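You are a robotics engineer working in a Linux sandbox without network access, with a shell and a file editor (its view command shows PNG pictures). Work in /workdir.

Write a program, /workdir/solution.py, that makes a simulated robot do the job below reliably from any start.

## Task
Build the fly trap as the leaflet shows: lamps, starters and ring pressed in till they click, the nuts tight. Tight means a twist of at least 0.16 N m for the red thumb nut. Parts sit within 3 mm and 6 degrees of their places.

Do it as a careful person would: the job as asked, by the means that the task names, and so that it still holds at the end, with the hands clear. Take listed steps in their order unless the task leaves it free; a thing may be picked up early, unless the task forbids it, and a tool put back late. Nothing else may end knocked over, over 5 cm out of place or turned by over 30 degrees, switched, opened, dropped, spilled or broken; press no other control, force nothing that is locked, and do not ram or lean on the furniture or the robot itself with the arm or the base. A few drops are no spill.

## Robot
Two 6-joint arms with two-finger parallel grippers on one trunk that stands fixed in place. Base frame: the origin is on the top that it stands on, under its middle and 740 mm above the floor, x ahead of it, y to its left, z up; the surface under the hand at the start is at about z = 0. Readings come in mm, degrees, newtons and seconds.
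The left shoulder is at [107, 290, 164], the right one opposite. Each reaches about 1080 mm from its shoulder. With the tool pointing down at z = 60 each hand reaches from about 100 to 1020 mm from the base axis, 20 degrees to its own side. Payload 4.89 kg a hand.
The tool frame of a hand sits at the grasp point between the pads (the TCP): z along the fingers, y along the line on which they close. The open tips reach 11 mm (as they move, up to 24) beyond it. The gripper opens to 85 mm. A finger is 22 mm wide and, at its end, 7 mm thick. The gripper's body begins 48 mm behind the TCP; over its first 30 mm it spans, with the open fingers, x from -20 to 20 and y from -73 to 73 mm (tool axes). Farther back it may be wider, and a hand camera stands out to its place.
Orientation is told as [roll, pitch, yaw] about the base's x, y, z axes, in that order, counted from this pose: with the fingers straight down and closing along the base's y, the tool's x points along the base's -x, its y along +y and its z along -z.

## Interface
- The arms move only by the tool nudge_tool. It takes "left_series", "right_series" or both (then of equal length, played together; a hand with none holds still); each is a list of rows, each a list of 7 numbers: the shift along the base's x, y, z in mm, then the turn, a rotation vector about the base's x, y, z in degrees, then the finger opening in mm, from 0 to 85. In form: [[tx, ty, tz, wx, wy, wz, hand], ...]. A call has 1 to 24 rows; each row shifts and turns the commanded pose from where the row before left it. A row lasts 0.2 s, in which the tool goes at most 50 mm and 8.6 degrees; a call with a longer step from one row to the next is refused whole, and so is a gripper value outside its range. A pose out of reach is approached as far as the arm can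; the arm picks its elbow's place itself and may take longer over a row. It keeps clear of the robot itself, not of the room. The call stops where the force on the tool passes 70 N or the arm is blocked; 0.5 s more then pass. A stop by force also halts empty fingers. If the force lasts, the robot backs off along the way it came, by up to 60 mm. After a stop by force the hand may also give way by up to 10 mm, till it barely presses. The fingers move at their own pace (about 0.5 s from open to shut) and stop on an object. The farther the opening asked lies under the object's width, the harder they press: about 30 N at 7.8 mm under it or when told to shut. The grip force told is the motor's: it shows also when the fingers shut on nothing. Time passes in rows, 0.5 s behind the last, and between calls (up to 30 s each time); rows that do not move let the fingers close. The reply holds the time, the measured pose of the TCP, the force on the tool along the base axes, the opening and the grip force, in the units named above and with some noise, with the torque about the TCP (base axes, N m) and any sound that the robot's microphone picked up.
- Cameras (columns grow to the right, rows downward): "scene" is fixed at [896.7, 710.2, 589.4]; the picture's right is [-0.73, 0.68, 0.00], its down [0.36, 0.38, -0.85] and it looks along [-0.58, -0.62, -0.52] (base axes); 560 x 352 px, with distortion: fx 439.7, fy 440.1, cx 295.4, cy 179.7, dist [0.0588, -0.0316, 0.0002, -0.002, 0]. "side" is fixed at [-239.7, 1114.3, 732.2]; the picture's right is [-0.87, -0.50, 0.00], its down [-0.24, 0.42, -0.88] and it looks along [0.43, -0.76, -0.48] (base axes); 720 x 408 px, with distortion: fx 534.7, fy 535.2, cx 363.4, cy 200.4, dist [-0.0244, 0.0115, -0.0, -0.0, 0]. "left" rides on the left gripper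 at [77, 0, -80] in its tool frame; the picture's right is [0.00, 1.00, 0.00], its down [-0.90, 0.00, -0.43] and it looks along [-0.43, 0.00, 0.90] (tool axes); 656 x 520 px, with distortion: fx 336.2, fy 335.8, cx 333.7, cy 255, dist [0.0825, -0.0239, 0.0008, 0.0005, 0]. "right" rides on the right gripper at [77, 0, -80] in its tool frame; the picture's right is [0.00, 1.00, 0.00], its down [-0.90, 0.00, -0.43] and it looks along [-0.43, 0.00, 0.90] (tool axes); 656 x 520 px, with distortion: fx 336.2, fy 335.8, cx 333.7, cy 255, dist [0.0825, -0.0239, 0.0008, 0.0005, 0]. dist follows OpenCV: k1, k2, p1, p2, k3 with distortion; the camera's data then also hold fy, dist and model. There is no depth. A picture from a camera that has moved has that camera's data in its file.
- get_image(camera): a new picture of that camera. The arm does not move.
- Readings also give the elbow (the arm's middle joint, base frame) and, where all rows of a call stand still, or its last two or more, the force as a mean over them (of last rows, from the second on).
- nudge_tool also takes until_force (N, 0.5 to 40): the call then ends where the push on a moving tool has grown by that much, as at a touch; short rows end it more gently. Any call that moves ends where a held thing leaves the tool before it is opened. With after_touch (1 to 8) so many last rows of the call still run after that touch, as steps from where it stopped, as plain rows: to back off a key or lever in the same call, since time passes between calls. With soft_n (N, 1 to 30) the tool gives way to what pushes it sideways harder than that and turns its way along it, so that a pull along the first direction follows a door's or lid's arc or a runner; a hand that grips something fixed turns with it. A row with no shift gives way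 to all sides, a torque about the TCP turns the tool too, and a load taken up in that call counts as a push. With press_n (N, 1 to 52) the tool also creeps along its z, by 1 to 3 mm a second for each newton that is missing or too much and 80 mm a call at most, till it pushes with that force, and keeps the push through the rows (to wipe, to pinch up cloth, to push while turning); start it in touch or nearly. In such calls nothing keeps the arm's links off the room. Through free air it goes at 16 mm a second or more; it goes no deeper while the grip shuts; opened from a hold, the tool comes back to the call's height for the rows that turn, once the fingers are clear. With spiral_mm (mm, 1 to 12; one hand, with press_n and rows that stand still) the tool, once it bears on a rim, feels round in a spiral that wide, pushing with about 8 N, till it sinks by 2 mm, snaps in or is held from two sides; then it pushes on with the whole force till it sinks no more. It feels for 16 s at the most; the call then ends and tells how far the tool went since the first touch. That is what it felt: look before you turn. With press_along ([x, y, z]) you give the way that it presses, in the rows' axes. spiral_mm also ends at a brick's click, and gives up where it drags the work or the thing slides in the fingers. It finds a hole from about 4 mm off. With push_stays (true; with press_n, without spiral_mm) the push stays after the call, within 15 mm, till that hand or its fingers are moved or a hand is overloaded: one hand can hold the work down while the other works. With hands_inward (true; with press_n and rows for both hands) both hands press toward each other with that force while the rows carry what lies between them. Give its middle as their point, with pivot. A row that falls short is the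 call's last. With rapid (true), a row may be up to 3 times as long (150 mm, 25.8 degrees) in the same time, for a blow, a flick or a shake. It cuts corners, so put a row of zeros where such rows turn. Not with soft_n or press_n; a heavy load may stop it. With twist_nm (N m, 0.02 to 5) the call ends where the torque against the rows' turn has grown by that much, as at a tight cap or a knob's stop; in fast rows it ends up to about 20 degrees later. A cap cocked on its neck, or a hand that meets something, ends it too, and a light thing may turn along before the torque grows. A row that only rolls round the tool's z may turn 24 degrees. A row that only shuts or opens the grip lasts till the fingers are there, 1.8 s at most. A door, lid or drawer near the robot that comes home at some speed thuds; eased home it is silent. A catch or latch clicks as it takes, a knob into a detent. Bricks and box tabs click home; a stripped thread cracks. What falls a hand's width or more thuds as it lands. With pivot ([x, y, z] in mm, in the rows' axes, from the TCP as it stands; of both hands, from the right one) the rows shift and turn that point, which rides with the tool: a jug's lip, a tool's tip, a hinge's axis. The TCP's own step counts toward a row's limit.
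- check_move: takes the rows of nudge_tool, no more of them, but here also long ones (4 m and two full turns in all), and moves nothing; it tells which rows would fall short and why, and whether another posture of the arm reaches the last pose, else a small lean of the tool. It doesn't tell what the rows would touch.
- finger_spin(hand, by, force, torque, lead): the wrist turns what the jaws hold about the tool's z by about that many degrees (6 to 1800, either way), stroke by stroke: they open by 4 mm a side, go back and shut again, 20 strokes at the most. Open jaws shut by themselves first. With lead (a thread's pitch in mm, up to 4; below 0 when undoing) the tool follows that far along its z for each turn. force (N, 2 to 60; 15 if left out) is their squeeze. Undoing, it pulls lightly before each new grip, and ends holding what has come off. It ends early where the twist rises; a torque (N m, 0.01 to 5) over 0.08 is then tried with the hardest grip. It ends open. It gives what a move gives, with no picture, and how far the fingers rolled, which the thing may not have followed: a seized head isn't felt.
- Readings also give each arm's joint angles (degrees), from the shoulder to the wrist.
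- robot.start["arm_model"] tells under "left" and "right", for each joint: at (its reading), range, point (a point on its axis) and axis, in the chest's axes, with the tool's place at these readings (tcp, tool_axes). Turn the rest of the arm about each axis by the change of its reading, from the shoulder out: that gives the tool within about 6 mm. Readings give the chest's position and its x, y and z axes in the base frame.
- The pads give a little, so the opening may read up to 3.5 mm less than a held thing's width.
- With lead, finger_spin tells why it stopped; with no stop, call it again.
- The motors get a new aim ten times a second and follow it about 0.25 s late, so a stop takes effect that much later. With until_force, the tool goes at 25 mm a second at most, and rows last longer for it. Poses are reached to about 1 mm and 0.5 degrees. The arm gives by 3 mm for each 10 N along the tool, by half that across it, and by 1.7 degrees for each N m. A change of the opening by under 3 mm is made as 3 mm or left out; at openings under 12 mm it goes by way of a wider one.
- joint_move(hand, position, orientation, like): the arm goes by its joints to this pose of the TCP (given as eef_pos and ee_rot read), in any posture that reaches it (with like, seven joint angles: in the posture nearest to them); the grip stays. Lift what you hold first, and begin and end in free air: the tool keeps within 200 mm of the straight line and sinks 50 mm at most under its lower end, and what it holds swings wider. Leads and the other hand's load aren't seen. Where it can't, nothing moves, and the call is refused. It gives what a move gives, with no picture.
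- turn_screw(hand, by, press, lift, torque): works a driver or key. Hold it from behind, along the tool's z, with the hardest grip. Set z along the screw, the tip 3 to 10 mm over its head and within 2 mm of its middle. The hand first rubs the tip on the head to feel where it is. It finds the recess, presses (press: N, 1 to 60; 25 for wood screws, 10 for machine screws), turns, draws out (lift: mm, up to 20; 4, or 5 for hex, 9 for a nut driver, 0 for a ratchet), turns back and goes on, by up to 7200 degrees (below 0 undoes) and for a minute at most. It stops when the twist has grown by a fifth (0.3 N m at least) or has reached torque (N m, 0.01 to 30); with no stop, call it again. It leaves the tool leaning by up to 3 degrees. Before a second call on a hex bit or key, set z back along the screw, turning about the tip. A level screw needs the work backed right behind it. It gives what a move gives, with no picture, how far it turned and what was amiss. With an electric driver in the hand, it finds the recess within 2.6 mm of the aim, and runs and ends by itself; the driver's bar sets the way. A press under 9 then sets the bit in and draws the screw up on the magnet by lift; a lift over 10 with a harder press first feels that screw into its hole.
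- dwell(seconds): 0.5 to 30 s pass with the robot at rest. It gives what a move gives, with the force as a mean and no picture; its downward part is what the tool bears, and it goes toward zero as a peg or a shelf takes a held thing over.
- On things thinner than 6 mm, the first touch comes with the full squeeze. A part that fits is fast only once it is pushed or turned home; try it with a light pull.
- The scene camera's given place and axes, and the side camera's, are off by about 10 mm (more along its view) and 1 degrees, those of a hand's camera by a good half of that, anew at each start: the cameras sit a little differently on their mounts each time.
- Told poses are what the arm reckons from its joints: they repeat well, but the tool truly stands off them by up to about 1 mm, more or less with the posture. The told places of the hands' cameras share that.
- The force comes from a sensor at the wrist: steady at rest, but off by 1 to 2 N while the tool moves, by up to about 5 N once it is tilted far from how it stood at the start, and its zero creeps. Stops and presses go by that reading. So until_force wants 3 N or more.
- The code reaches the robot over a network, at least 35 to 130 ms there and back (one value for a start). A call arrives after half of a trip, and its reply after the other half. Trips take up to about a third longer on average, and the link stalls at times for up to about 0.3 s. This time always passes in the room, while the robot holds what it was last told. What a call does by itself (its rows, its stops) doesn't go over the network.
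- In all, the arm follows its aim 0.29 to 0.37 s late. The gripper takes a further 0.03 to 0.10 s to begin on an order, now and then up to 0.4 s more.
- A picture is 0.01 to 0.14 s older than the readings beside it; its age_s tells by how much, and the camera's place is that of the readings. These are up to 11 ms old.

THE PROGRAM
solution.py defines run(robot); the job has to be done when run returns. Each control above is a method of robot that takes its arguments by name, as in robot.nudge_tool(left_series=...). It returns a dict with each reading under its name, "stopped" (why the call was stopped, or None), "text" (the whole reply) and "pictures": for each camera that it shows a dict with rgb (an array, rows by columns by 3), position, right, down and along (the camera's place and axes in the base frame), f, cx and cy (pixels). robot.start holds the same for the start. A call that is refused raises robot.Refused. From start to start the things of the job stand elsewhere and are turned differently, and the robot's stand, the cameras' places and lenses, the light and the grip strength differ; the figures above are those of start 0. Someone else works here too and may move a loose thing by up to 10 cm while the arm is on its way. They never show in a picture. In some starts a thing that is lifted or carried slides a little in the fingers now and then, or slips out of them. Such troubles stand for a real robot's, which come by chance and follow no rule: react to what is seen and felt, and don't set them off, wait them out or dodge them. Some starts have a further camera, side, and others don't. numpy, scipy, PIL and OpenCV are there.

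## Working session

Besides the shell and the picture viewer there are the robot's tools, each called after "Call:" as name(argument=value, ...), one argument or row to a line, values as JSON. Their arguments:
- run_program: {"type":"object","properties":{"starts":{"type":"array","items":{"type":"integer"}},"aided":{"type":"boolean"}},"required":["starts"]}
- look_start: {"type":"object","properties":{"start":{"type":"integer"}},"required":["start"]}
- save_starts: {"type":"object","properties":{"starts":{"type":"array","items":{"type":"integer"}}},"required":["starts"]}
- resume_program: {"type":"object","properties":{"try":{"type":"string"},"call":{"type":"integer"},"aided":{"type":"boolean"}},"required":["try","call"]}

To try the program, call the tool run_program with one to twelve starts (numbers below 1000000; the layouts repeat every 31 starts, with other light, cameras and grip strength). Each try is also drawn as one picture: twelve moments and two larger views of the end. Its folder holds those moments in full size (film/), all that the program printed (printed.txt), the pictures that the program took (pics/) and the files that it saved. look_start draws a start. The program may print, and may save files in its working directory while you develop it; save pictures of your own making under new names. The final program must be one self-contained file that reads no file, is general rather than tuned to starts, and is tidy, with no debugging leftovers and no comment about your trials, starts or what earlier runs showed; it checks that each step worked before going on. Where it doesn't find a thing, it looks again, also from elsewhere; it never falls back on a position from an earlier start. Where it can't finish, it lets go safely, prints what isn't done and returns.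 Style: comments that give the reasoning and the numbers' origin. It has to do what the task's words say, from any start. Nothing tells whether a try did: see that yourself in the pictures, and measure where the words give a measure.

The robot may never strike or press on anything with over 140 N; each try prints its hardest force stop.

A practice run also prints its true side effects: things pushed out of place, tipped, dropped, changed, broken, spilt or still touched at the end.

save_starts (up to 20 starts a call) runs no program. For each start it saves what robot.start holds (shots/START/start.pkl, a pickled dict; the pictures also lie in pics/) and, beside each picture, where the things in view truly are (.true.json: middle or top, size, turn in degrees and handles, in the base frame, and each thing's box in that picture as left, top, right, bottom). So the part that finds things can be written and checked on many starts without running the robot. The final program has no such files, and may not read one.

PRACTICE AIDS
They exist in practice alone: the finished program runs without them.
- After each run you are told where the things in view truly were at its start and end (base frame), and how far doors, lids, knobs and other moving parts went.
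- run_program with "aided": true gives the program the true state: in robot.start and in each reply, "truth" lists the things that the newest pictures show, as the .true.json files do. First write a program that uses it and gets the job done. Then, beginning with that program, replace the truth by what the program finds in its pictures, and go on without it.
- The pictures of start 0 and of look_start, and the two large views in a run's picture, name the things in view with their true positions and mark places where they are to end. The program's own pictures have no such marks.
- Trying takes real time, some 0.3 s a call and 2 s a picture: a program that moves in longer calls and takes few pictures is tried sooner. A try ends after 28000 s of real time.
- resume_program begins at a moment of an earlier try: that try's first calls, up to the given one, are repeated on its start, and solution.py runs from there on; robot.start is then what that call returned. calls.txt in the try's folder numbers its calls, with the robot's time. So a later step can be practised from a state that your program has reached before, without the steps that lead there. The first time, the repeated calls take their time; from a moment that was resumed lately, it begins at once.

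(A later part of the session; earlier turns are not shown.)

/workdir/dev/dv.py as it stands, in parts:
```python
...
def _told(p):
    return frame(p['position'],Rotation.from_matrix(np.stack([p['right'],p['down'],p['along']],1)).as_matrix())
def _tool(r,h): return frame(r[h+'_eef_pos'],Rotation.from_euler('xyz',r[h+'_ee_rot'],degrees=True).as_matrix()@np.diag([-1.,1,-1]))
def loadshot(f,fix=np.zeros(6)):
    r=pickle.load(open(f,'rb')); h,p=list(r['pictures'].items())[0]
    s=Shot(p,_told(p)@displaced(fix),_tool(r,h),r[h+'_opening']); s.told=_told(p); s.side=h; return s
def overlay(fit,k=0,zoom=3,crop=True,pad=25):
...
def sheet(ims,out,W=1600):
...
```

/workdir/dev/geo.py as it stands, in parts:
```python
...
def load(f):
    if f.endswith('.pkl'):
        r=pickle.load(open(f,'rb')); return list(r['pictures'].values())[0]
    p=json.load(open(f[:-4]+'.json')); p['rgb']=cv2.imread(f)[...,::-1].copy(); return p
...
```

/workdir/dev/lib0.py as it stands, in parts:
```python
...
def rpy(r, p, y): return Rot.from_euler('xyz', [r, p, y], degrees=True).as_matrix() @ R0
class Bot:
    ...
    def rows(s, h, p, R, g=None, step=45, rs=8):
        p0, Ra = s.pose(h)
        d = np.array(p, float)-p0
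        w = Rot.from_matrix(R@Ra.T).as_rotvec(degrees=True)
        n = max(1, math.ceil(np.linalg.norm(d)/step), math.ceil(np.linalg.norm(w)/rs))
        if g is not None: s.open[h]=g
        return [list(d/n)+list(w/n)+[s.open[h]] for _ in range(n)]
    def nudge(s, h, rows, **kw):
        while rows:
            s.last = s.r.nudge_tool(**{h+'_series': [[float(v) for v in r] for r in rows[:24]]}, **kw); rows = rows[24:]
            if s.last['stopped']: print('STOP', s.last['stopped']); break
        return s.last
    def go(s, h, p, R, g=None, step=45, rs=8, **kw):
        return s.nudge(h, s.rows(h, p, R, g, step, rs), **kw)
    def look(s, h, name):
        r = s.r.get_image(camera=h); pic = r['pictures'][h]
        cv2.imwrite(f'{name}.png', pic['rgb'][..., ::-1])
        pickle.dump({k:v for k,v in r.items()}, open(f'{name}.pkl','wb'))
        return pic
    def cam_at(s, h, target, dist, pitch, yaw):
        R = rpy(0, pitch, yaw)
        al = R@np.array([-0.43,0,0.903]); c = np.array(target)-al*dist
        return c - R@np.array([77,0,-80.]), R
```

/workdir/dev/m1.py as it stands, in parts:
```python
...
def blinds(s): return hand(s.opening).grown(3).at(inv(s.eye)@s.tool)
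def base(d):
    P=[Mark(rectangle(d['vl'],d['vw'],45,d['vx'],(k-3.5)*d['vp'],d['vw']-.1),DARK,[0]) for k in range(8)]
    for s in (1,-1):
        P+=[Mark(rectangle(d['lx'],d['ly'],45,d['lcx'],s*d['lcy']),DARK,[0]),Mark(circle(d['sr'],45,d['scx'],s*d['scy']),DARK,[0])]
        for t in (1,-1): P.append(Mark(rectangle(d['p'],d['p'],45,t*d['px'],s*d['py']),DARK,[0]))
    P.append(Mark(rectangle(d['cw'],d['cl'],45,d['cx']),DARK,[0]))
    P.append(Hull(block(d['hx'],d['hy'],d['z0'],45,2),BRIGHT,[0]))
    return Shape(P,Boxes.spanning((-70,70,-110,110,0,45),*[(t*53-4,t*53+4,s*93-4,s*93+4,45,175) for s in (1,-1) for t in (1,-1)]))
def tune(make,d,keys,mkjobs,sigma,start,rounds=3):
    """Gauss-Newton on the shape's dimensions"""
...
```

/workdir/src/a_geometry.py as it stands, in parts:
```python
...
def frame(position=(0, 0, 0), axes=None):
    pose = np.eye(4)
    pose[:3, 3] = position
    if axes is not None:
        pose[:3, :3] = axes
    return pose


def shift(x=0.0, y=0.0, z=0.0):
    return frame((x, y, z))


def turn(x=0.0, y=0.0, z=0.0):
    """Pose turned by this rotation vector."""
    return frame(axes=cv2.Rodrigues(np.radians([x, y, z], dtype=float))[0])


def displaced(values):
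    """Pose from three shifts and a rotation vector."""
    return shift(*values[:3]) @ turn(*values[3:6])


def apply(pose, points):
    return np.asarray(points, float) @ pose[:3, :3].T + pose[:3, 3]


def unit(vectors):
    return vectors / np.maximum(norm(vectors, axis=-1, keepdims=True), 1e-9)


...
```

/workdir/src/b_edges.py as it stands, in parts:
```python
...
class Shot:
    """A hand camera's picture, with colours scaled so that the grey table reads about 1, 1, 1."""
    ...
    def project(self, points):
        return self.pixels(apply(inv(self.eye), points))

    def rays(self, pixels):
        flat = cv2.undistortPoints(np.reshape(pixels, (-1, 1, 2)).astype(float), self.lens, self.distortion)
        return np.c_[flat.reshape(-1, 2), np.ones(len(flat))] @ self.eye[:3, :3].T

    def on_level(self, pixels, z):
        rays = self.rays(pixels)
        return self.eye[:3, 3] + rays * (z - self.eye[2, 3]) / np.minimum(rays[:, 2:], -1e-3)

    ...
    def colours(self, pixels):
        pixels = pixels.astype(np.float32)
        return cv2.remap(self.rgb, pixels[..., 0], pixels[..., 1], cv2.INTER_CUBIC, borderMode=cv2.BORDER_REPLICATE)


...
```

View /workdir/tmp/o.png

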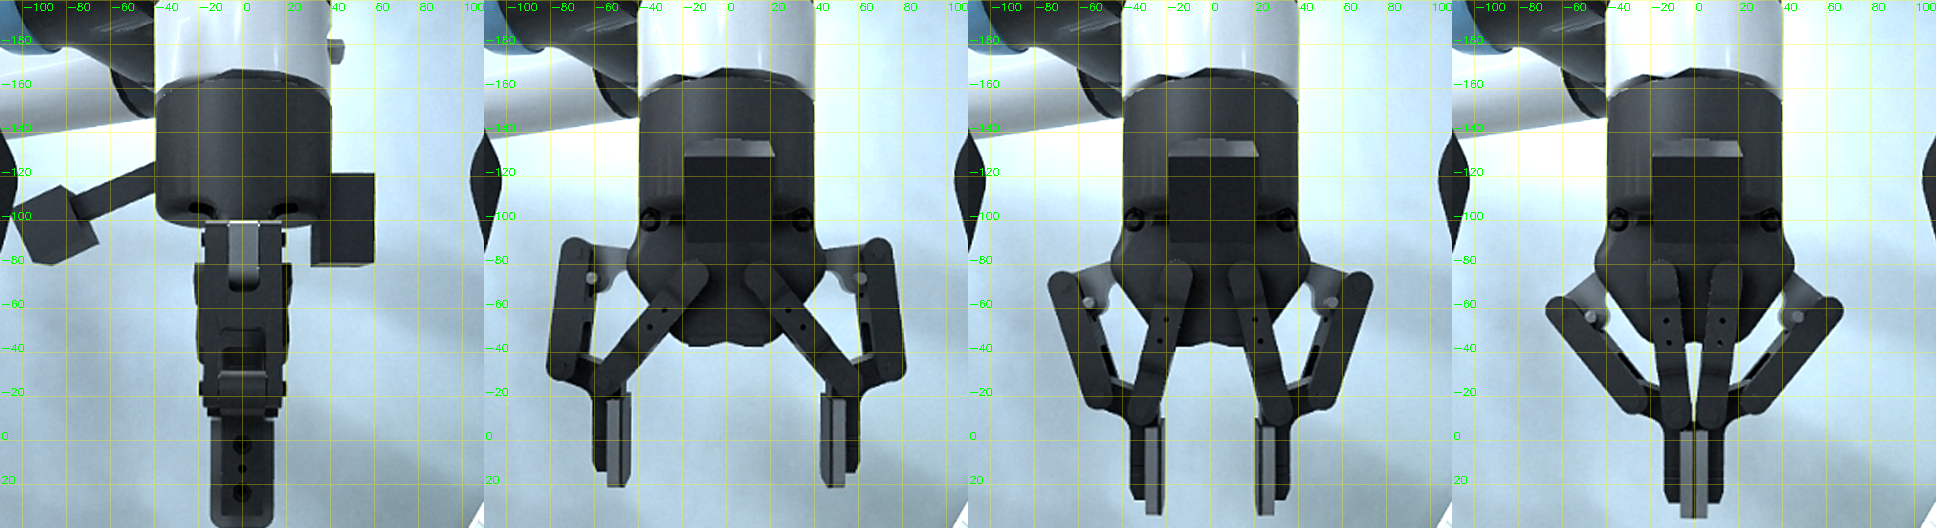

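```bash
cd /workdir; python3 - <<'E'
exec(open('/workdir/dev/dv.py').read())
import re,ast
for l in open('runs/004_start0/printed.txt'):
    m=re.match(r'(\w+) (\[.*?\]) (\[.*?\])',l)
    if not m: continue
    f=f'runs/004_start0/{m[1]}.pkl'; r=pickle.load(open(f,'rb')); h,p=list(r['pictures'].items())[0]
    r[h+'_eef_pos']=ast.literal_eval(m[2]); r[h+'_ee_rot']=ast.literal_eval(m[3]); r[h+'_opening']=85.3
    pickle.dump(r,open(f,'wb'))
    M=inv(_tool(r,h))@_told(p); print(m[1],h,M[:3,3],Rotation.from_matrix(M[:3,:3]).as_euler('zyx',degrees=True))
E
time python3 dev/m1.py
```

```text
base_top right [ 76.63  -0.22 -79.04] [ 89.92 -25.52  -0.02]
base_top2 right [ 77.29  -0.44 -79.03] [ 89.9  -25.5    0.01]
base_obl right [ 76.58  -0.57 -79.43] [ 89.86 -25.49  -0.06]
base_obl2 right [ 77.46   0.18 -79.14] [ 89.91 -25.55   0.01]
base_front right [ 77.34  -0.96 -79.53] [ 89.93 -25.5   -0.16]
roof right [ 76.8   -0.59 -79.21] [ 89.93 -25.59  -0.06]
roof2 right [ 77.09  -0.62 -79.36] [ 90.   -25.53  -0.06]
nuts right [ 76.85  -0.46 -79.39] [ 89.88 -25.51  -0.06]
nut right [ 76.44  -0.38 -79.3 ] [ 89.91 -25.51  -0.05]
tray right [ 77.03  -0.48 -79.13] [ 89.91 -25.65  -0.13]
tray2 right [ 77.67  -0.38 -79.37] [ 89.88 -25.6   -0.08]
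posts left [ 78.22   0.48 -79.87] [ 89.96 -25.59  -0.06]
posts2 left [ 78.24   0.48 -80.36] [ 89.98 -25.53  -0.01]
rack left [ 78.13   0.46 -79.76] [ 89.9  -25.47  -0.16]
rack2 left [ 77.59  -1.07 -80.87] [ 89.89 -25.45  -0.05]
rack3 left [ 78.07   0.43 -80.69] [ 89.9  -25.49  -0.13]
lamp left [ 78.09   0.08 -79.74] [ 89.88 -25.5   -0.1 ]
lamp2 left [ 77.73   0.93 -80.42] [ 89.95 -25.54  -0.05]
starter left [ 77.64  -1.35 -79.77] [ 89.93 -25.52  -0.07]
starter2 left [ 77.82  -1.14 -80.04] [ 89.89 -25.52  -0.07]
ring left [ 77.71  -1.26 -80.05] [ 89.94 -25.61  -0.14]
ring2 left [ 77.37  -1.17 -80.38] [ 89.98 -25.41  -0.02]
{'vl': 8.77, 'vw': 3.02, 'vx': -33.87, 'vp': 11.69, 'lx': 7.03, 'ly': 8.91, 'lcx': -7.91, 'lcy': 26.7, 'sr': 11.49, 'scx': -7.93, 'scy': 65.83, 'p': 10.38, 'px': 52.83, 'py': 92.66, 'cw': 1.4, 'cl': 65.46, 'cx': 27.8, 'hx': 69.77, 'hy': 109.76, 'z0': 26.57} [-1.97  5.81  6.46  0.48  0.82 -0.02 -0.53 -0.11  0.19] 0.95
[np.float64(0.9988249118683902), np.float64(0.9976331360946745), np.float64(0.966501240694789), np.float64(0.9919678714859438), np.float64(0.8236686390532545)] [0.22 0.09 0.07 0.02 0.04 0.06 0.05 0.05 0.07]
[-1.87  6.62 12.03  0.32  0.1  -0.11 -0.59  0.47  0.02] [np.float64(0.9681818181818181), np.float64(0.8620689655172413), np.float64(0.9818181818181818), np.float64(0.9868421052631579), np.float64(0.9895833333333334)]
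[-1.87  6.61 12.03  0.32  0.1  -0.11 -0.59  0.47  0.02] [np.float64(0.9681818181818181), np.float64(0.8620689655172413), np.float64(0.9818181818181818), np.float64(0.9868421052631579), np.float64(0.9895833333333334)]
real	0m13.195s
user	0m12.932s
sys	0m0.834s
```

```bash
cd /workdir; python3 - <<'E'
s=open('dev/lib0.py').read()
s=s.replace("pickle.dump({k:v for k,v in r.items()}","pickle.dump({**s.last,**r}")
open('dev/lib0.py','w').write(s)
E
cat dev/lib0.py > solution.py; cat >> solution.py <<'E'
def run(robot):
    b = Bot(robot)
    def view(h,name,t,d,pitch=25,yaw=0,g=85):
        p,R=b.cam_at(h,t,d,pitch,yaw)
        b.nudge(h,b.rows(h,p,R,g)+[[0,0,0,0,0,0,g]]*2)
        b.look(h,name)
    for h,s in (('right',1),('left',-1)):
        o='left' if h=='right' else 'right'
        if h=='left':
            b.go(o,[376,0,330],rpy(0,0,0)); b.go(o,[376,-400,330],rpy(0,0,0))
            b.go(h,[376,0,330],rpy(0,0,0))
        for k,(d,pi,ya,g) in enumerate([(280,25,0,85),(290,0,0,60),(290,-15,0,85),(290,0,60,40),(280,25,90,85),(290,0,120,85),(290,5,170,20),(290,5,80,85),(380,10,0,0),(290,0,-60,85),(290,15,-110,85),(290,10,-20,85)]):
            view(h,f'{h}{k:02d}',[376,0,45],d,pi,ya*s,g)
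E
```

```text
(no output)
```

Call:
run_program(
  starts=[0,31,62,93],
)

```text
start 0: the program ran to its end; ended at 70 s after 51 calls; force stops 0; side effects: none; picture: runs/006_start0/film.png
truly, at the start (base frame, mm): wide grille middle [483.0, 280.0, 59.0], turned -90.0 degrees; narrow grille middle [411.0, 341.0, 59.0], turned -90.0 degrees; wide grille middle [519.0, 280.0, 59.0], turned -90.0 degrees; narrow grille middle [411.0, 219.0, 59.0], turned -90.0 degrees; yellow trap card middle [447.0, 280.0, 59.0], turned -90.0 degrees; grooved post middle [347.0, 362.0, 72.0], turned -96.0 degrees; grooved post middle [343.0, 327.0, 72.0], turned -96.0 degrees; grooved post middle [340.0, 291.0, 72.0], turned -96.0 degrees; grooved post middle [336.0, 255.0, 72.0], turned -96.0 degrees; fly trap roof middle [438.0, -331.0, 12.0], turned -97.0 degrees; orange catch tray middle [183.0, -118.0, 10.0], turned -110.0 degrees; blue lamp middle [382.0, 473.0, 8.0], turned 118.0 degrees; lamp starter middle [241.0, 363.0, 11.0], turned -93.0 degrees; blue lamp middle [607.0, 285.0, 8.0], turned -172.0 degrees; lamp starter middle [535.0, 24.0, 11.0], turned 163.0 degrees; red thumb nut middle [229.0, -443.0, 8.0], turned -57.0 degrees
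truly, at the end (base frame, mm): wide grille middle [483.0, 280.0, 59.0], turned -90.0 degrees; narrow grille middle [411.0, 341.0, 59.0], turned -90.0 degrees; wide grille middle [519.0, 280.0, 59.0], turned -90.0 degrees; narrow grille middle [411.0, 219.0, 59.0], turned -90.0 degrees; yellow trap card middle [447.0, 280.0, 59.0], turned -90.0 degrees; grooved post middle [347.0, 362.0, 72.0], turned -96.0 degrees; grooved post middle [343.0, 327.0, 72.0], turned -96.0 degrees; grooved post middle [340.0, 291.0, 72.0], turned -96.0 degrees; grooved post middle [336.0, 255.0, 72.0], turned -96.0 degrees; fly trap roof middle [438.0, -331.0, 12.0], turned -97.0 degrees; orange catch tray middle [183.0, -118.0, 10.0], turned -110.0 degrees; blue lamp middle [382.0, 473.0, 8.0], turned 118.0 degrees; lamp starter middle [241.0, 363.0, 11.0], turned -93.0 degrees; blue lamp middle [607.0, 285.0, 8.0], turned -172.0 degrees; lamp starter middle [535.0, 24.0, 11.0], turned 163.0 degrees; red thumb nut middle [229.0, -443.0, 8.0], turned -57.0 degrees

start 31: the program ran to its end; ended at 69 s after 51 calls; force stops 0; side effects: none; picture: runs/006_start31/film.png
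truly, at the start (base frame, mm): wide grille middle [483.0, 280.0, 59.0], turned -90.0 degrees; narrow grille middle [411.0, 341.0, 59.0], turned -90.0 degrees; wide grille middle [519.0, 280.0, 59.0], turned -90.0 degrees; narrow grille middle [411.0, 219.0, 59.0], turned -90.0 degrees; yellow trap card middle [447.0, 280.0, 59.0], turned -90.0 degrees; grooved post middle [347.0, 362.0, 72.0], turned -96.0 degrees; grooved post middle [343.0, 327.0, 72.0], turned -96.0 degrees; grooved post middle [340.0, 291.0, 72.0], turned -96.0 degrees; grooved post middle [336.0, 255.0, 72.0], turned -96.0 degrees; fly trap roof middle [438.0, -331.0, 12.0], turned -97.0 degrees; orange catch tray middle [183.0, -118.0, 10.0], turned -110.0 degrees; blue lamp middle [382.0, 473.0, 8.0], turned 118.0 degrees; lamp starter middle [241.0, 363.0, 11.0], turned -93.0 degrees; blue lamp middle [607.0, 285.0, 8.0], turned -172.0 degrees; lamp starter middle [535.0, 24.0, 11.0], turned 163.0 degrees; red thumb nut middle [229.0, -443.0, 8.0], turned -57.0 degrees
truly, at the end (base frame, mm): wide grille middle [483.0, 280.0, 59.0], turned -90.0 degrees; narrow grille middle [411.0, 341.0, 59.0], turned -90.0 degrees; wide grille middle [519.0, 280.0, 59.0], turned -90.0 degrees; narrow grille middle [411.0, 219.0, 59.0], turned -90.0 degrees; yellow trap card middle [447.0, 280.0, 59.0], turned -90.0 degrees; grooved post middle [347.0, 362.0, 72.0], turned -96.0 degrees; grooved post middle [343.0, 327.0, 72.0], turned -96.0 degrees; grooved post middle [340.0, 291.0, 72.0], turned -96.0 degrees; grooved post middle [336.0, 255.0, 72.0], turned -96.0 degrees; fly trap roof middle [438.0, -331.0, 12.0], turned -97.0 degrees; orange catch tray middle [183.0, -118.0, 10.0], turned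 -110.0 degrees; blue lamp middle [382.0, 473.0, 8.0], turned 118.0 degrees; lamp starter middle [241.0, 363.0, 11.0], turned -93.0 degrees; blue lamp middle [607.0, 285.0, 8.0], turned -172.0 degrees; lamp starter middle [535.0, 24.0, 11.0], turned 163.0 degrees; red thumb nut middle [229.0, -443.0, 8.0], turned -57.0 degrees

start 62: the program ran to its end; ended at 69 s after 51 calls; force stops 0; side effects: none; picture: runs/006_start62/film.png
truly, at the start (base frame, mm): wide grille middle [483.0, 280.0, 59.0], turned -90.0 degrees; narrow grille middle [411.0, 341.0, 59.0], turned -90.0 degrees; wide grille middle [519.0, 280.0, 59.0], turned -90.0 degrees; narrow grille middle [411.0, 219.0, 59.0], turned -90.0 degrees; yellow trap card middle [447.0, 280.0, 59.0], turned -90.0 degrees; grooved post middle [347.0, 363.0, 72.0], turned -96.0 degrees; grooved post middle [343.0, 327.0, 72.0], turned -96.0 degrees; grooved post middle [340.0, 291.0, 72.0], turned -96.0 degrees; grooved post middle [336.0, 255.0, 72.0], turned -96.0 degrees; fly trap roof middle [438.0, -331.0, 12.0], turned -97.0 degrees; orange catch tray middle [183.0, -118.0, 10.0], turned -110.0 degrees; blue lamp middle [381.0, 473.0, 8.0], turned 118.0 degrees; lamp starter middle [241.0, 363.0, 11.0], turned -93.0 degrees; blue lamp middle [607.0, 285.0, 8.0], turned -172.0 degrees; lamp starter middle [535.0, 24.0, 11.0], turned 163.0 degrees; red thumb nut middle [229.0, -443.0, 8.0], turned -57.0 degrees
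truly, at the end (base frame, mm): wide grille middle [483.0, 280.0, 59.0], turned -90.0 degrees; narrow grille middle [411.0, 341.0, 59.0], turned -90.0 degrees; wide grille middle [519.0, 280.0, 59.0], turned -90.0 degrees; narrow grille middle [411.0, 219.0, 59.0], turned -90.0 degrees; yellow trap card middle [447.0, 280.0, 59.0], turned -90.0 degrees; grooved post middle [347.0, 363.0, 72.0], turned -96.0 degrees; grooved post middle [343.0, 327.0, 72.0], turned -96.0 degrees; grooved post middle [340.0, 291.0, 72.0], turned -96.0 degrees; grooved post middle [336.0, 255.0, 72.0], turned -96.0 degrees; fly trap roof middle [438.0, -331.0, 12.0], turned -97.0 degrees; orange catch tray middle [183.0, -118.0, 10.0], turned -110.0 degrees; blue lamp middle [381.0, 473.0, 8.0], turned 118.0 degrees; lamp starter middle [241.0, 363.0, 11.0], turned -93.0 degrees; blue lamp middle [607.0, 285.0, 8.0], turned -172.0 degrees; lamp starter middle [535.0, 24.0, 11.0], turned 163.0 degrees; red thumb nut middle [229.0, -443.0, 8.0], turned -57.0 degrees

start 93: the program ran to its end; ended at 72 s after 51 calls; force stops 0; side effects: none; picture: runs/006_start93/film.png
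truly, at the start (base frame, mm): wide grille middle [483.0, 280.0, 59.0], turned -90.0 degrees; narrow grille middle [411.0, 341.0, 59.0], turned -90.0 degrees; wide grille middle [519.0, 280.0, 59.0], turned -90.0 degrees; narrow grille middle [411.0, 219.0, 59.0], turned -90.0 degrees; yellow trap card middle [447.0, 280.0, 59.0], turned -90.0 degrees; grooved post middle [347.0, 362.0, 72.0], turned -96.0 degrees; grooved post middle [343.0, 327.0, 72.0], turned -96.0 degrees; grooved post middle [340.0, 291.0, 72.0], turned -96.0 degrees; grooved post middle [336.0, 255.0, 72.0], turned -96.0 degrees; fly trap roof middle [438.0, -331.0, 12.0], turned -97.0 degrees; orange catch tray middle [183.0, -118.0, 10.0], turned -110.0 degrees; blue lamp middle [382.0, 473.0, 8.0], turned 118.0 degrees; lamp starter middle [241.0, 363.0, 11.0], turned -93.0 degrees; blue lamp middle [607.0, 285.0, 8.0], turned -172.0 degrees; lamp starter middle [535.0, 24.0, 11.0], turned 163.0 degrees; red thumb nut middle [229.0, -443.0, 8.0], turned -57.0 degrees
truly, at the end (base frame, mm): wide grille middle [483.0, 280.0, 59.0], turned -90.0 degrees; narrow grille middle [411.0, 341.0, 59.0], turned -90.0 degrees; wide grille middle [519.0, 280.0, 59.0], turned -90.0 degrees; narrow grille middle [411.0, 219.0, 59.0], turned -90.0 degrees; yellow trap card middle [447.0, 280.0, 59.0], turned -90.0 degrees; grooved post middle [347.0, 362.0, 72.0], turned -96.0 degrees; grooved post middle [343.0, 327.0, 72.0], turned -96.0 degrees; grooved post middle [340.0, 291.0, 72.0], turned -96.0 degrees; grooved post middle [336.0, 255.0, 72.0], turned -96.0 degrees; fly trap roof middle [438.0, -331.0, 12.0], turned -97.0 degrees; orange catch tray middle [183.0, -118.0, 10.0], turned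 -110.0 degrees; blue lamp middle [382.0, 473.0, 8.0], turned 118.0 degrees; lamp starter middle [241.0, 363.0, 11.0], turned -93.0 degrees; blue lamp middle [607.0, 285.0, 8.0], turned -172.0 degrees; lamp starter middle [535.0, 24.0, 11.0], turned 163.0 degrees; red thumb nut middle [229.0, -443.0, 8.0], turned -57.0 degrees
```

```bash
cd /workdir; ls -ld --time-style=full-iso runs/006*/right00.png runs/006*/film.png | awk '{print $7,$9}'; cat > dev/m2.py <<'E'
__name__='x'
exec(open('/workdir/dev/m1.py').read())
from scipy.optimize import least_squares
D=dict(vl=8.8,vw=3.03,vx=-34,vp=11.73,lx=7.05,ly=8.94,lcx=-7.95,lcy=26.8,sr=11.53,scx=-7.95,scy=66.05,p=10.42,px=53,py=93,cw=1.45,cl=65.7,cx=27.9,hx=70,hy=110.1,z0=27)
sh=base(D); B=shift(375.5,-0.5,0)@turn(z=0.19)
MOUNT=shift(77,0,-80)@turn(y=-25.5)@turn(z=90)
out={}
for st in (0,31,62,93):
  for h in ('right','left'):
    S=[loadshot(f'runs/006_start{st}/{h}{k:02d}.pkl') for k in range(12)]
    C=[]
    for s in S:
        pl=lambda v,s=s:inv(s.told)@B@displaced(v)
        f=Fit([(s,sh,pl,blinds(s))],[20,20,20,2,2,2],sweep={0:(14,1),1:(14,1),2:(12,3)})
        f=Fit([(s,sh,pl,blinds(s))],[20,20,20,2,2,2],start=f.values)
        C.append((pl(f.values),f.share))
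    out[st,h]=[(s.told,s.tool,c) for s,c in zip(S,C)]
pickle.dump(out,open('tmp/pnp.pkl','wb'))
E
time python3 dev/m2.py; cat > dev/m3.py <<'E'
exec(open('/workdir/dev/dv.py').read())
from scipy.optimize import least_squares
out=pickle.load(open('tmp/pnp.pkl','rb')); B=shift(375.5,-0.5,0)@turn(z=0.19)
MOUNT=shift(77,0,-80)@turn(y=-25.5)@turn(z=90)
for key,L in out.items():
    for mode in ('cam','tool','mix'):
        def f(x):
            r=[]
            for told,tool,(c,sh) in L:
                E=told if mode=='cam' else tool@MOUNT if mode=='tool' else frame(tool[:3,3],told[:3,:3]@MOUNT[:3,:3].T)@MOUNT
                d=inv(B@displaced([x[6],x[7],x[9],0,0,x[8]]))@E@displaced(x[:6])@c
                r.append(np.r_[apply(d,[0,0,45])-[0,0,45],Rotation.from_matrix(d[:3,:3]).as_rotvec(degrees=True)*[.5,.5,4]])
            return np.ravel(r)
        s=least_squares(f,np.zeros(10)); r=s.fun.reshape(-1,6)
        print(key,mode,s.x,'rms',r.std(0)/[1,1,1,.5,.5,4],round(min(c[2][1] for c in L),2))
    print('    ',np.array([ (told@inv(MOUNT))[:3,3]-tool[:3,3] for told,tool,c in L[::2]]).round(1).tolist())
E
python3 dev/m3.py
```

```text
00:00:00.000000000 runs/006_start0/film.png
05:29:05.974450583 runs/006_start0/right00.png
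00:00:00.000000000 runs/006_start31/film.png
05:29:00.674450359 runs/006_start31/right00.png
00:00:00.000000000 runs/006_start62/film.png
05:29:02.186450423 runs/006_start62/right00.png
00:00:00.000000000 runs/006_start93/film.png
05:29:03.514450479 runs/006_start93/right00.png
(0, 'right') cam [-1.23  5.62  5.73  0.49  0.71  0.19 -0.3   0.18 -0.24 -0.36] rms [0.13 0.1  0.25 0.09 0.17 0.03] 0.98
(0, 'right') tool [-1.85  5.54  5.88  0.47  0.87 -0.07 -0.43  0.52 -0.03  0.22] rms [0.17 0.2  0.23 0.1  0.17 0.03] 0.98
(0, 'right') mix [-1.48  5.68  5.78  0.49  0.78  0.   -0.36  0.72 -0.05  0.34] rms [0.12 0.14 0.23 0.1  0.16 0.03] 0.98
     [[0.0, -0.3, -0.8], [0.1, -0.5, -0.7], [0.2, -0.3, -0.8], [0.1, -0.6, -0.6], [0.2, -0.2, -0.8], [0.1, -0.6, -0.9]]
(0, 'left') cam [-0.04  5.99 12.42  0.19 -0.16  0.17 -1.65  1.11 -0.27  0.23] rms [0.11 0.1  0.23 0.04 0.17 0.01] 0.98
(0, 'left') tool [-0.25  6.32 12.43  0.25 -0.06 -0.15 -0.53  0.5   0.02 -0.11] rms [0.14 0.13 0.16 0.08 0.17 0.03] 0.98
(0, 'left') mix [ 0.12  6.05 12.57  0.2  -0.15  0.16 -0.44  0.68 -0.25 -0.25] rms [0.1  0.11 0.17 0.04 0.16 0.01] 0.98
     [[-1.2, 0.8, 0.2], [-1.2, 0.6, 0.6], [-1.0, 0.4, 0.2], [-1.1, 0.5, 0.2], [-1.2, 0.7, 0.2], [-1.4, 0.2, 0.2]]
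(31, 'right') cam [ 3.6   1.47 -8.69 -0.35  0.54  0.01 -0.71  0.02 -0.09 -0.48] rms [0.14 0.14 0.26 0.11 0.15 0.02] 0.97
(31, 'right') tool [ 3.47  0.83 -8.77 -0.48  0.58 -0.   -0.61  0.24 -0.02  0.24] rms [0.15 0.18 0.25 0.08 0.2  0.03] 0.97
(31, 'right') mix [ 3.57  1.13 -8.54 -0.42  0.56 -0.03 -0.33  0.18 -0.05  0.02] rms [0.11 0.15 0.27 0.09 0.17 0.02] 0.97
     [[-0.4, -0.4, -0.8], [-0.4, 0.1, -0.7], [-0.5, -0.4, -0.6], [-0.5, -0.1, -0.5], [-0.1, -0.1, -0.6], [-0.1, -0.2, -0.5]]
(31, 'left') cam [-5.63 -1.31 14.99 -0.22  0.31 -0.06 -0.84  0.84 -0.09  0.02] rms [0.17 0.19 0.18 0.09 0.17 0.03] 0.97
(31, 'left') tool [-5.03 -1.61 14.49 -0.31  0.2   0.16 -1.57 -0.18 -0.27  0.23] rms [0.14 0.21 0.26 0.08 0.18 0.04] 0.97
(31, 'left') mix [-5.44 -1.18 14.8  -0.21  0.28  0.01 -1.31 -0.27 -0.16 -0.07] rms [0.14 0.16 0.23 0.08 0.16 0.03] 0.97
     [[0.7, 1.3, 0.1], [0.3, 1.2, 0.5], [0.6, 1.0, 0.3], [0.3, 1.2, 0.4], [0.5, 1.1, 0.3], [0.6, 0.9, 0.2]]
(62, 'right') cam [ 0.38  1.2  -1.79 -0.21 -0.07 -0.48  0.13  0.34 -0.09 -0.76] rms [0.12 0.13 0.22 0.09 0.2  0.03] 0.97
(62, 'right') tool [-0.04  1.25 -1.57 -0.18 -0.02 -0.56 -0.9   0.58  0.07  0.06] rms [0.13 0.16 0.19 0.11 0.19 0.04] 0.97
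(62, 'right') mix [ 0.03  1.26 -1.67 -0.19 -0.02 -0.62 -0.86  0.28  0.06  0.17] rms [0.12 0.13 0.2  0.1  0.19 0.03] 0.97
     [[1.0, -0.4, -1.1], [1.0, 0.1, -1.0], [1.0, -0.1, -1.0], [0.8, 0.1, -0.9], [0.8, 0.1, -0.9], [0.9, 0.1, -1.0]]
(62, 'left') cam [ 1.34  6.58  9.45 -0.04 -0.04  0.72 -1.48 -1.37 -0.07  0.22] rms [0.18 0.14 0.23 0.08 0.2  0.02] 0.98
(62, 'left') tool [ 2.04  6.7   9.51 -0.01 -0.19  1.13 -1.3   1.16 -0.42 -0.42] rms [0.15 0.17 0.21 0.07 0.19 0.03] 0.98
(62, 'left') mix [ 1.19  7.02  9.36  0.03 -0.01  0.64 -1.24  0.8   0.01 -0.22] rms [0.13 0.17 0.2  0.07 0.17 0.02] 0.98
     [[-0.4, -2.1, 0.5], [-0.2, -2.4, 0.7], [0.1, -2.6, 0.2], [-0.1, -2.0, 0.8], [-0.4, -2.1, 0.4], [0.0, -2.1, 0.5]]
(93, 'right') cam [-4.75 -3.76 -4.83  0.51 -0.3  -0.79 -0.91  0.12 -0.19 -0.79] rms [0.16 0.11 0.17 0.09 0.16 0.03] 0.97
(93, 'right') tool [-4.7  -3.01 -5.18  0.61 -0.31 -0.91 -0.66  0.48 -0.04  0.32] rms [0.12 0.13 0.2  0.13 0.16 0.04] 0.97
(93, 'right') mix [-4.83 -3.25 -4.94  0.57 -0.28 -0.85 -0.65  0.5  -0.13  0.08] rms [0.13 0.13 0.2  0.11 0.15 0.03] 0.97
     [[-0.0, -0.5, -1.0], [-0.1, -0.4, -0.7], [-0.4, -0.2, -0.7], [-0.2, -0.4, -0.7], [-0.4, -0.3, -0.7], [-0.4, -0.6, -0.9]]
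(93, 'left') cam [ 3.24  2.72 -0.47 -0.25  0.03  0.19 -0.99  1.62 -0.16 -0.  ] rms [0.09 0.14 0.22 0.06 0.15 0.02] 0.97
(93, 'left') tool [ 2.6   2.63 -0.45 -0.26  0.15 -0.15 -0.41  0.48  0.24 -0.31] rms [0.07 0.1  0.16 0.11 0.18 0.03] 0.97
(93, 'left') mix [ 2.96  2.6  -0.36 -0.28  0.08  0.06 -0.38  0.53 -0.02 -0.39] rms [0.08 0.1  0.16 0.07 0.16 0.02] 0.97
     [[-0.6, 1.0, 0.5], [-0.5, 1.3, 0.5], [-0.7, 0.9, 0.3], [-0.7, 1.2, 0.4], [-0.4, 1.2, 0.2], [-0.6, 0.9, 0.4]]
real	0m9.603s
user	0m17.903s
sys	0m0.212s
```

```bash
cd /workdir
python3 - <<'E'
s=open('/workdir/dev/dv.py').read()
s=s.replace("    s=Shot(p,_told(p)@displaced(fix),_tool(r,h),r[h+'_opening']); s.told=_told(p); s.side=h; return s",
"""    M=shift(77,0,-80)@turn(y=-25.5)@turn(z=90); tool=frame(r[h+'_eef_pos'],_told(p)[:3,:3]@M[:3,:3].T)
    s=Shot(p,tool@M@displaced(fix),tool,r[h+'_opening']); s.told=tool@M; s.side=h; return s
def orth(s,pose,ur,vr,k=6,grid=10,gain=110):
    U,V=np.meshgrid(np.arange(ur[0],ur[1],1/k),np.arange(vr[0],vr[1],1/k))
    im=np.clip(s.colours(s.project(apply(pose,np.stack([U,V,0*U],-1))))*gain,0,255).astype(np.uint8)[...,::-1].copy(); ov=im.copy()
    for a in np.arange(np.ceil(ur[0]/grid)*grid,ur[1],grid):
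        x=int(round((a-ur[0])*k)); cv2.line(ov,(x,0),(x,im.shape[0]),(0,255,255),1)
        for m in (im,ov): cv2.putText(m,'%g'%a,(x+1,10),0,0.35,(0,255,0))
    for a in np.arange(np.ceil(vr[0]/grid)*grid,vr[1],grid):
        y=int(round((a-vr[0])*k)); cv2.line(ov,(0,y),(im.shape[1],y),(0,255,255),1)
        for m in (im,ov): cv2.putText(m,'%g'%a,(1,y-1),0,0.35,(0,255,0))
    return cv2.addWeighted(im,0.7,ov,0.3,0)""")
open('/workdir/dev/dv.py','w').write(s)
E
cat > dev/m4.py <<'E'
exec(open('/workdir/dev/dv.py').read())
FIX=dict(right=[-1.48,5.68,5.78,0.49,0.78,0.],left=[0.12,6.05,12.57,0.2,-0.15,0.16])
def L(n):
    s=loadshot(f'runs/004_start0/{n}.pkl'); s.eye=s.told@displaced(FIX[s.side]); return s
if __name__=='__main__':
    ims=[orth(L('lamp'),shift(382,473,8)@turn(z=28),(-60,60),(-25,25),6,5),
     orth(L('ring'),shift(*L('ring').on_level([232,180],5)[0])@turn(z=-32+180),(-25,50),(-25,25),6,5),
     orth(L('posts'),shift(336,255,128)@turn(z=-6),(-15,15),(-15,15),10,2),
     orth(L('tray'),shift(183,-118,20)@turn(z=-20),(-60,60),(-50,50),4),
     orth(L('roof'),shift(438,-331,23)@turn(z=-7+90),(-70,70),(-30,30),4),
     orth(L('posts2'),shift(411,219,0)@turn(y=-90)@turn(z=90),(-55,55),(-115,0),4),
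     orth(L('rack2'),shift(481,280,0)@turn(y=-90)@turn(z=90),(-95,95),(-115,0),3),
     orth(L('base_front'),shift(305.5,0,0)@turn(y=-90)@turn(z=90),(-115,115),(-50,8),4,10,250),
     ]
    sheet(ims,'tmp/o.png',1650)
    print('post rack',L('posts').on_level([(193,208),(186,262),(467,293),(222,238),(289,245)],16),L('rack').on_level([(440,152),(163,120)],16))
    print('panel rack',L('rack').on_level([(201,330),(470,330),(201,200)],16),L('posts').on_level([(228,322),(221,480)],16),L('rack2').on_level([(311,68),(469,132)],16))
    print('block',L('ring').on_level([(279,18),(357,37),(344,110),(267,93),(309,67)],20))
    print('rod',[ (k,) for k in ()])
    def tri(obs):
        A=np.zeros((3,3)); b=np.zeros(3)
        for s,uv in obs:
            d=unit(s.rays(uv)[0]); M=np.eye(3)-np.outer(d,d); A+=M; b+=M@s.eye[:3,3]
        return np.linalg.solve(A,b)
    print('rod top',tri([(L('base_top'),(573,86)),(L('base_top2'),(618,304)),(L('base_obl'),(571,221))]),tri([(L('base_top'),(158,86)),(L('base_obl2'),(493,211)),(L('base_obl'),(163,222))]))
    print('prack hole',tri([(L('posts'),(211,229)),(L('posts2'),(252,228))]), 'block hole',tri([(L('ring'),(309,67)),(L('ring2'),(307,45)),(L('posts'),(356,32))]))
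    print('rack corner',tri([(L('posts2'),(283,338)),(L('rack3'),(203,188))]))
E
python3 dev/m4.py
```

```text
post rack [[299.51 134.49  16.  ]
 [347.15 128.61  16.  ]
 [372.91 375.78  16.  ]
 [325.75 159.67  16.  ]
 [331.57 218.77  16.  ]] [[374.38 373.61  16.  ]
 [347.   129.73  16.  ]]
panel rack [[532.32 161.04  16.  ]
 [532.51 399.99  16.  ]
 [416.54 161.18  16.  ]] [[400.   165.64  16.  ]
 [534.53 162.73  16.  ]] [[399.46 397.25  16.  ]
 [532.22 396.9   16.  ]]
block [[133.43 297.23  20.  ]
 [170.56 288.58  20.  ]
 [164.46 254.82  20.  ]
 [127.25 262.75  20.  ]
 [147.57 274.94  20.  ]]
rod []
rod top [321.5   94.1  169.59] [322.13 -93.07 169.59]
prack hole [317.77 150.36  15.73] block hole [147.62 276.4   17.3 ]
rack corner [397.   164.72  18.92]
```

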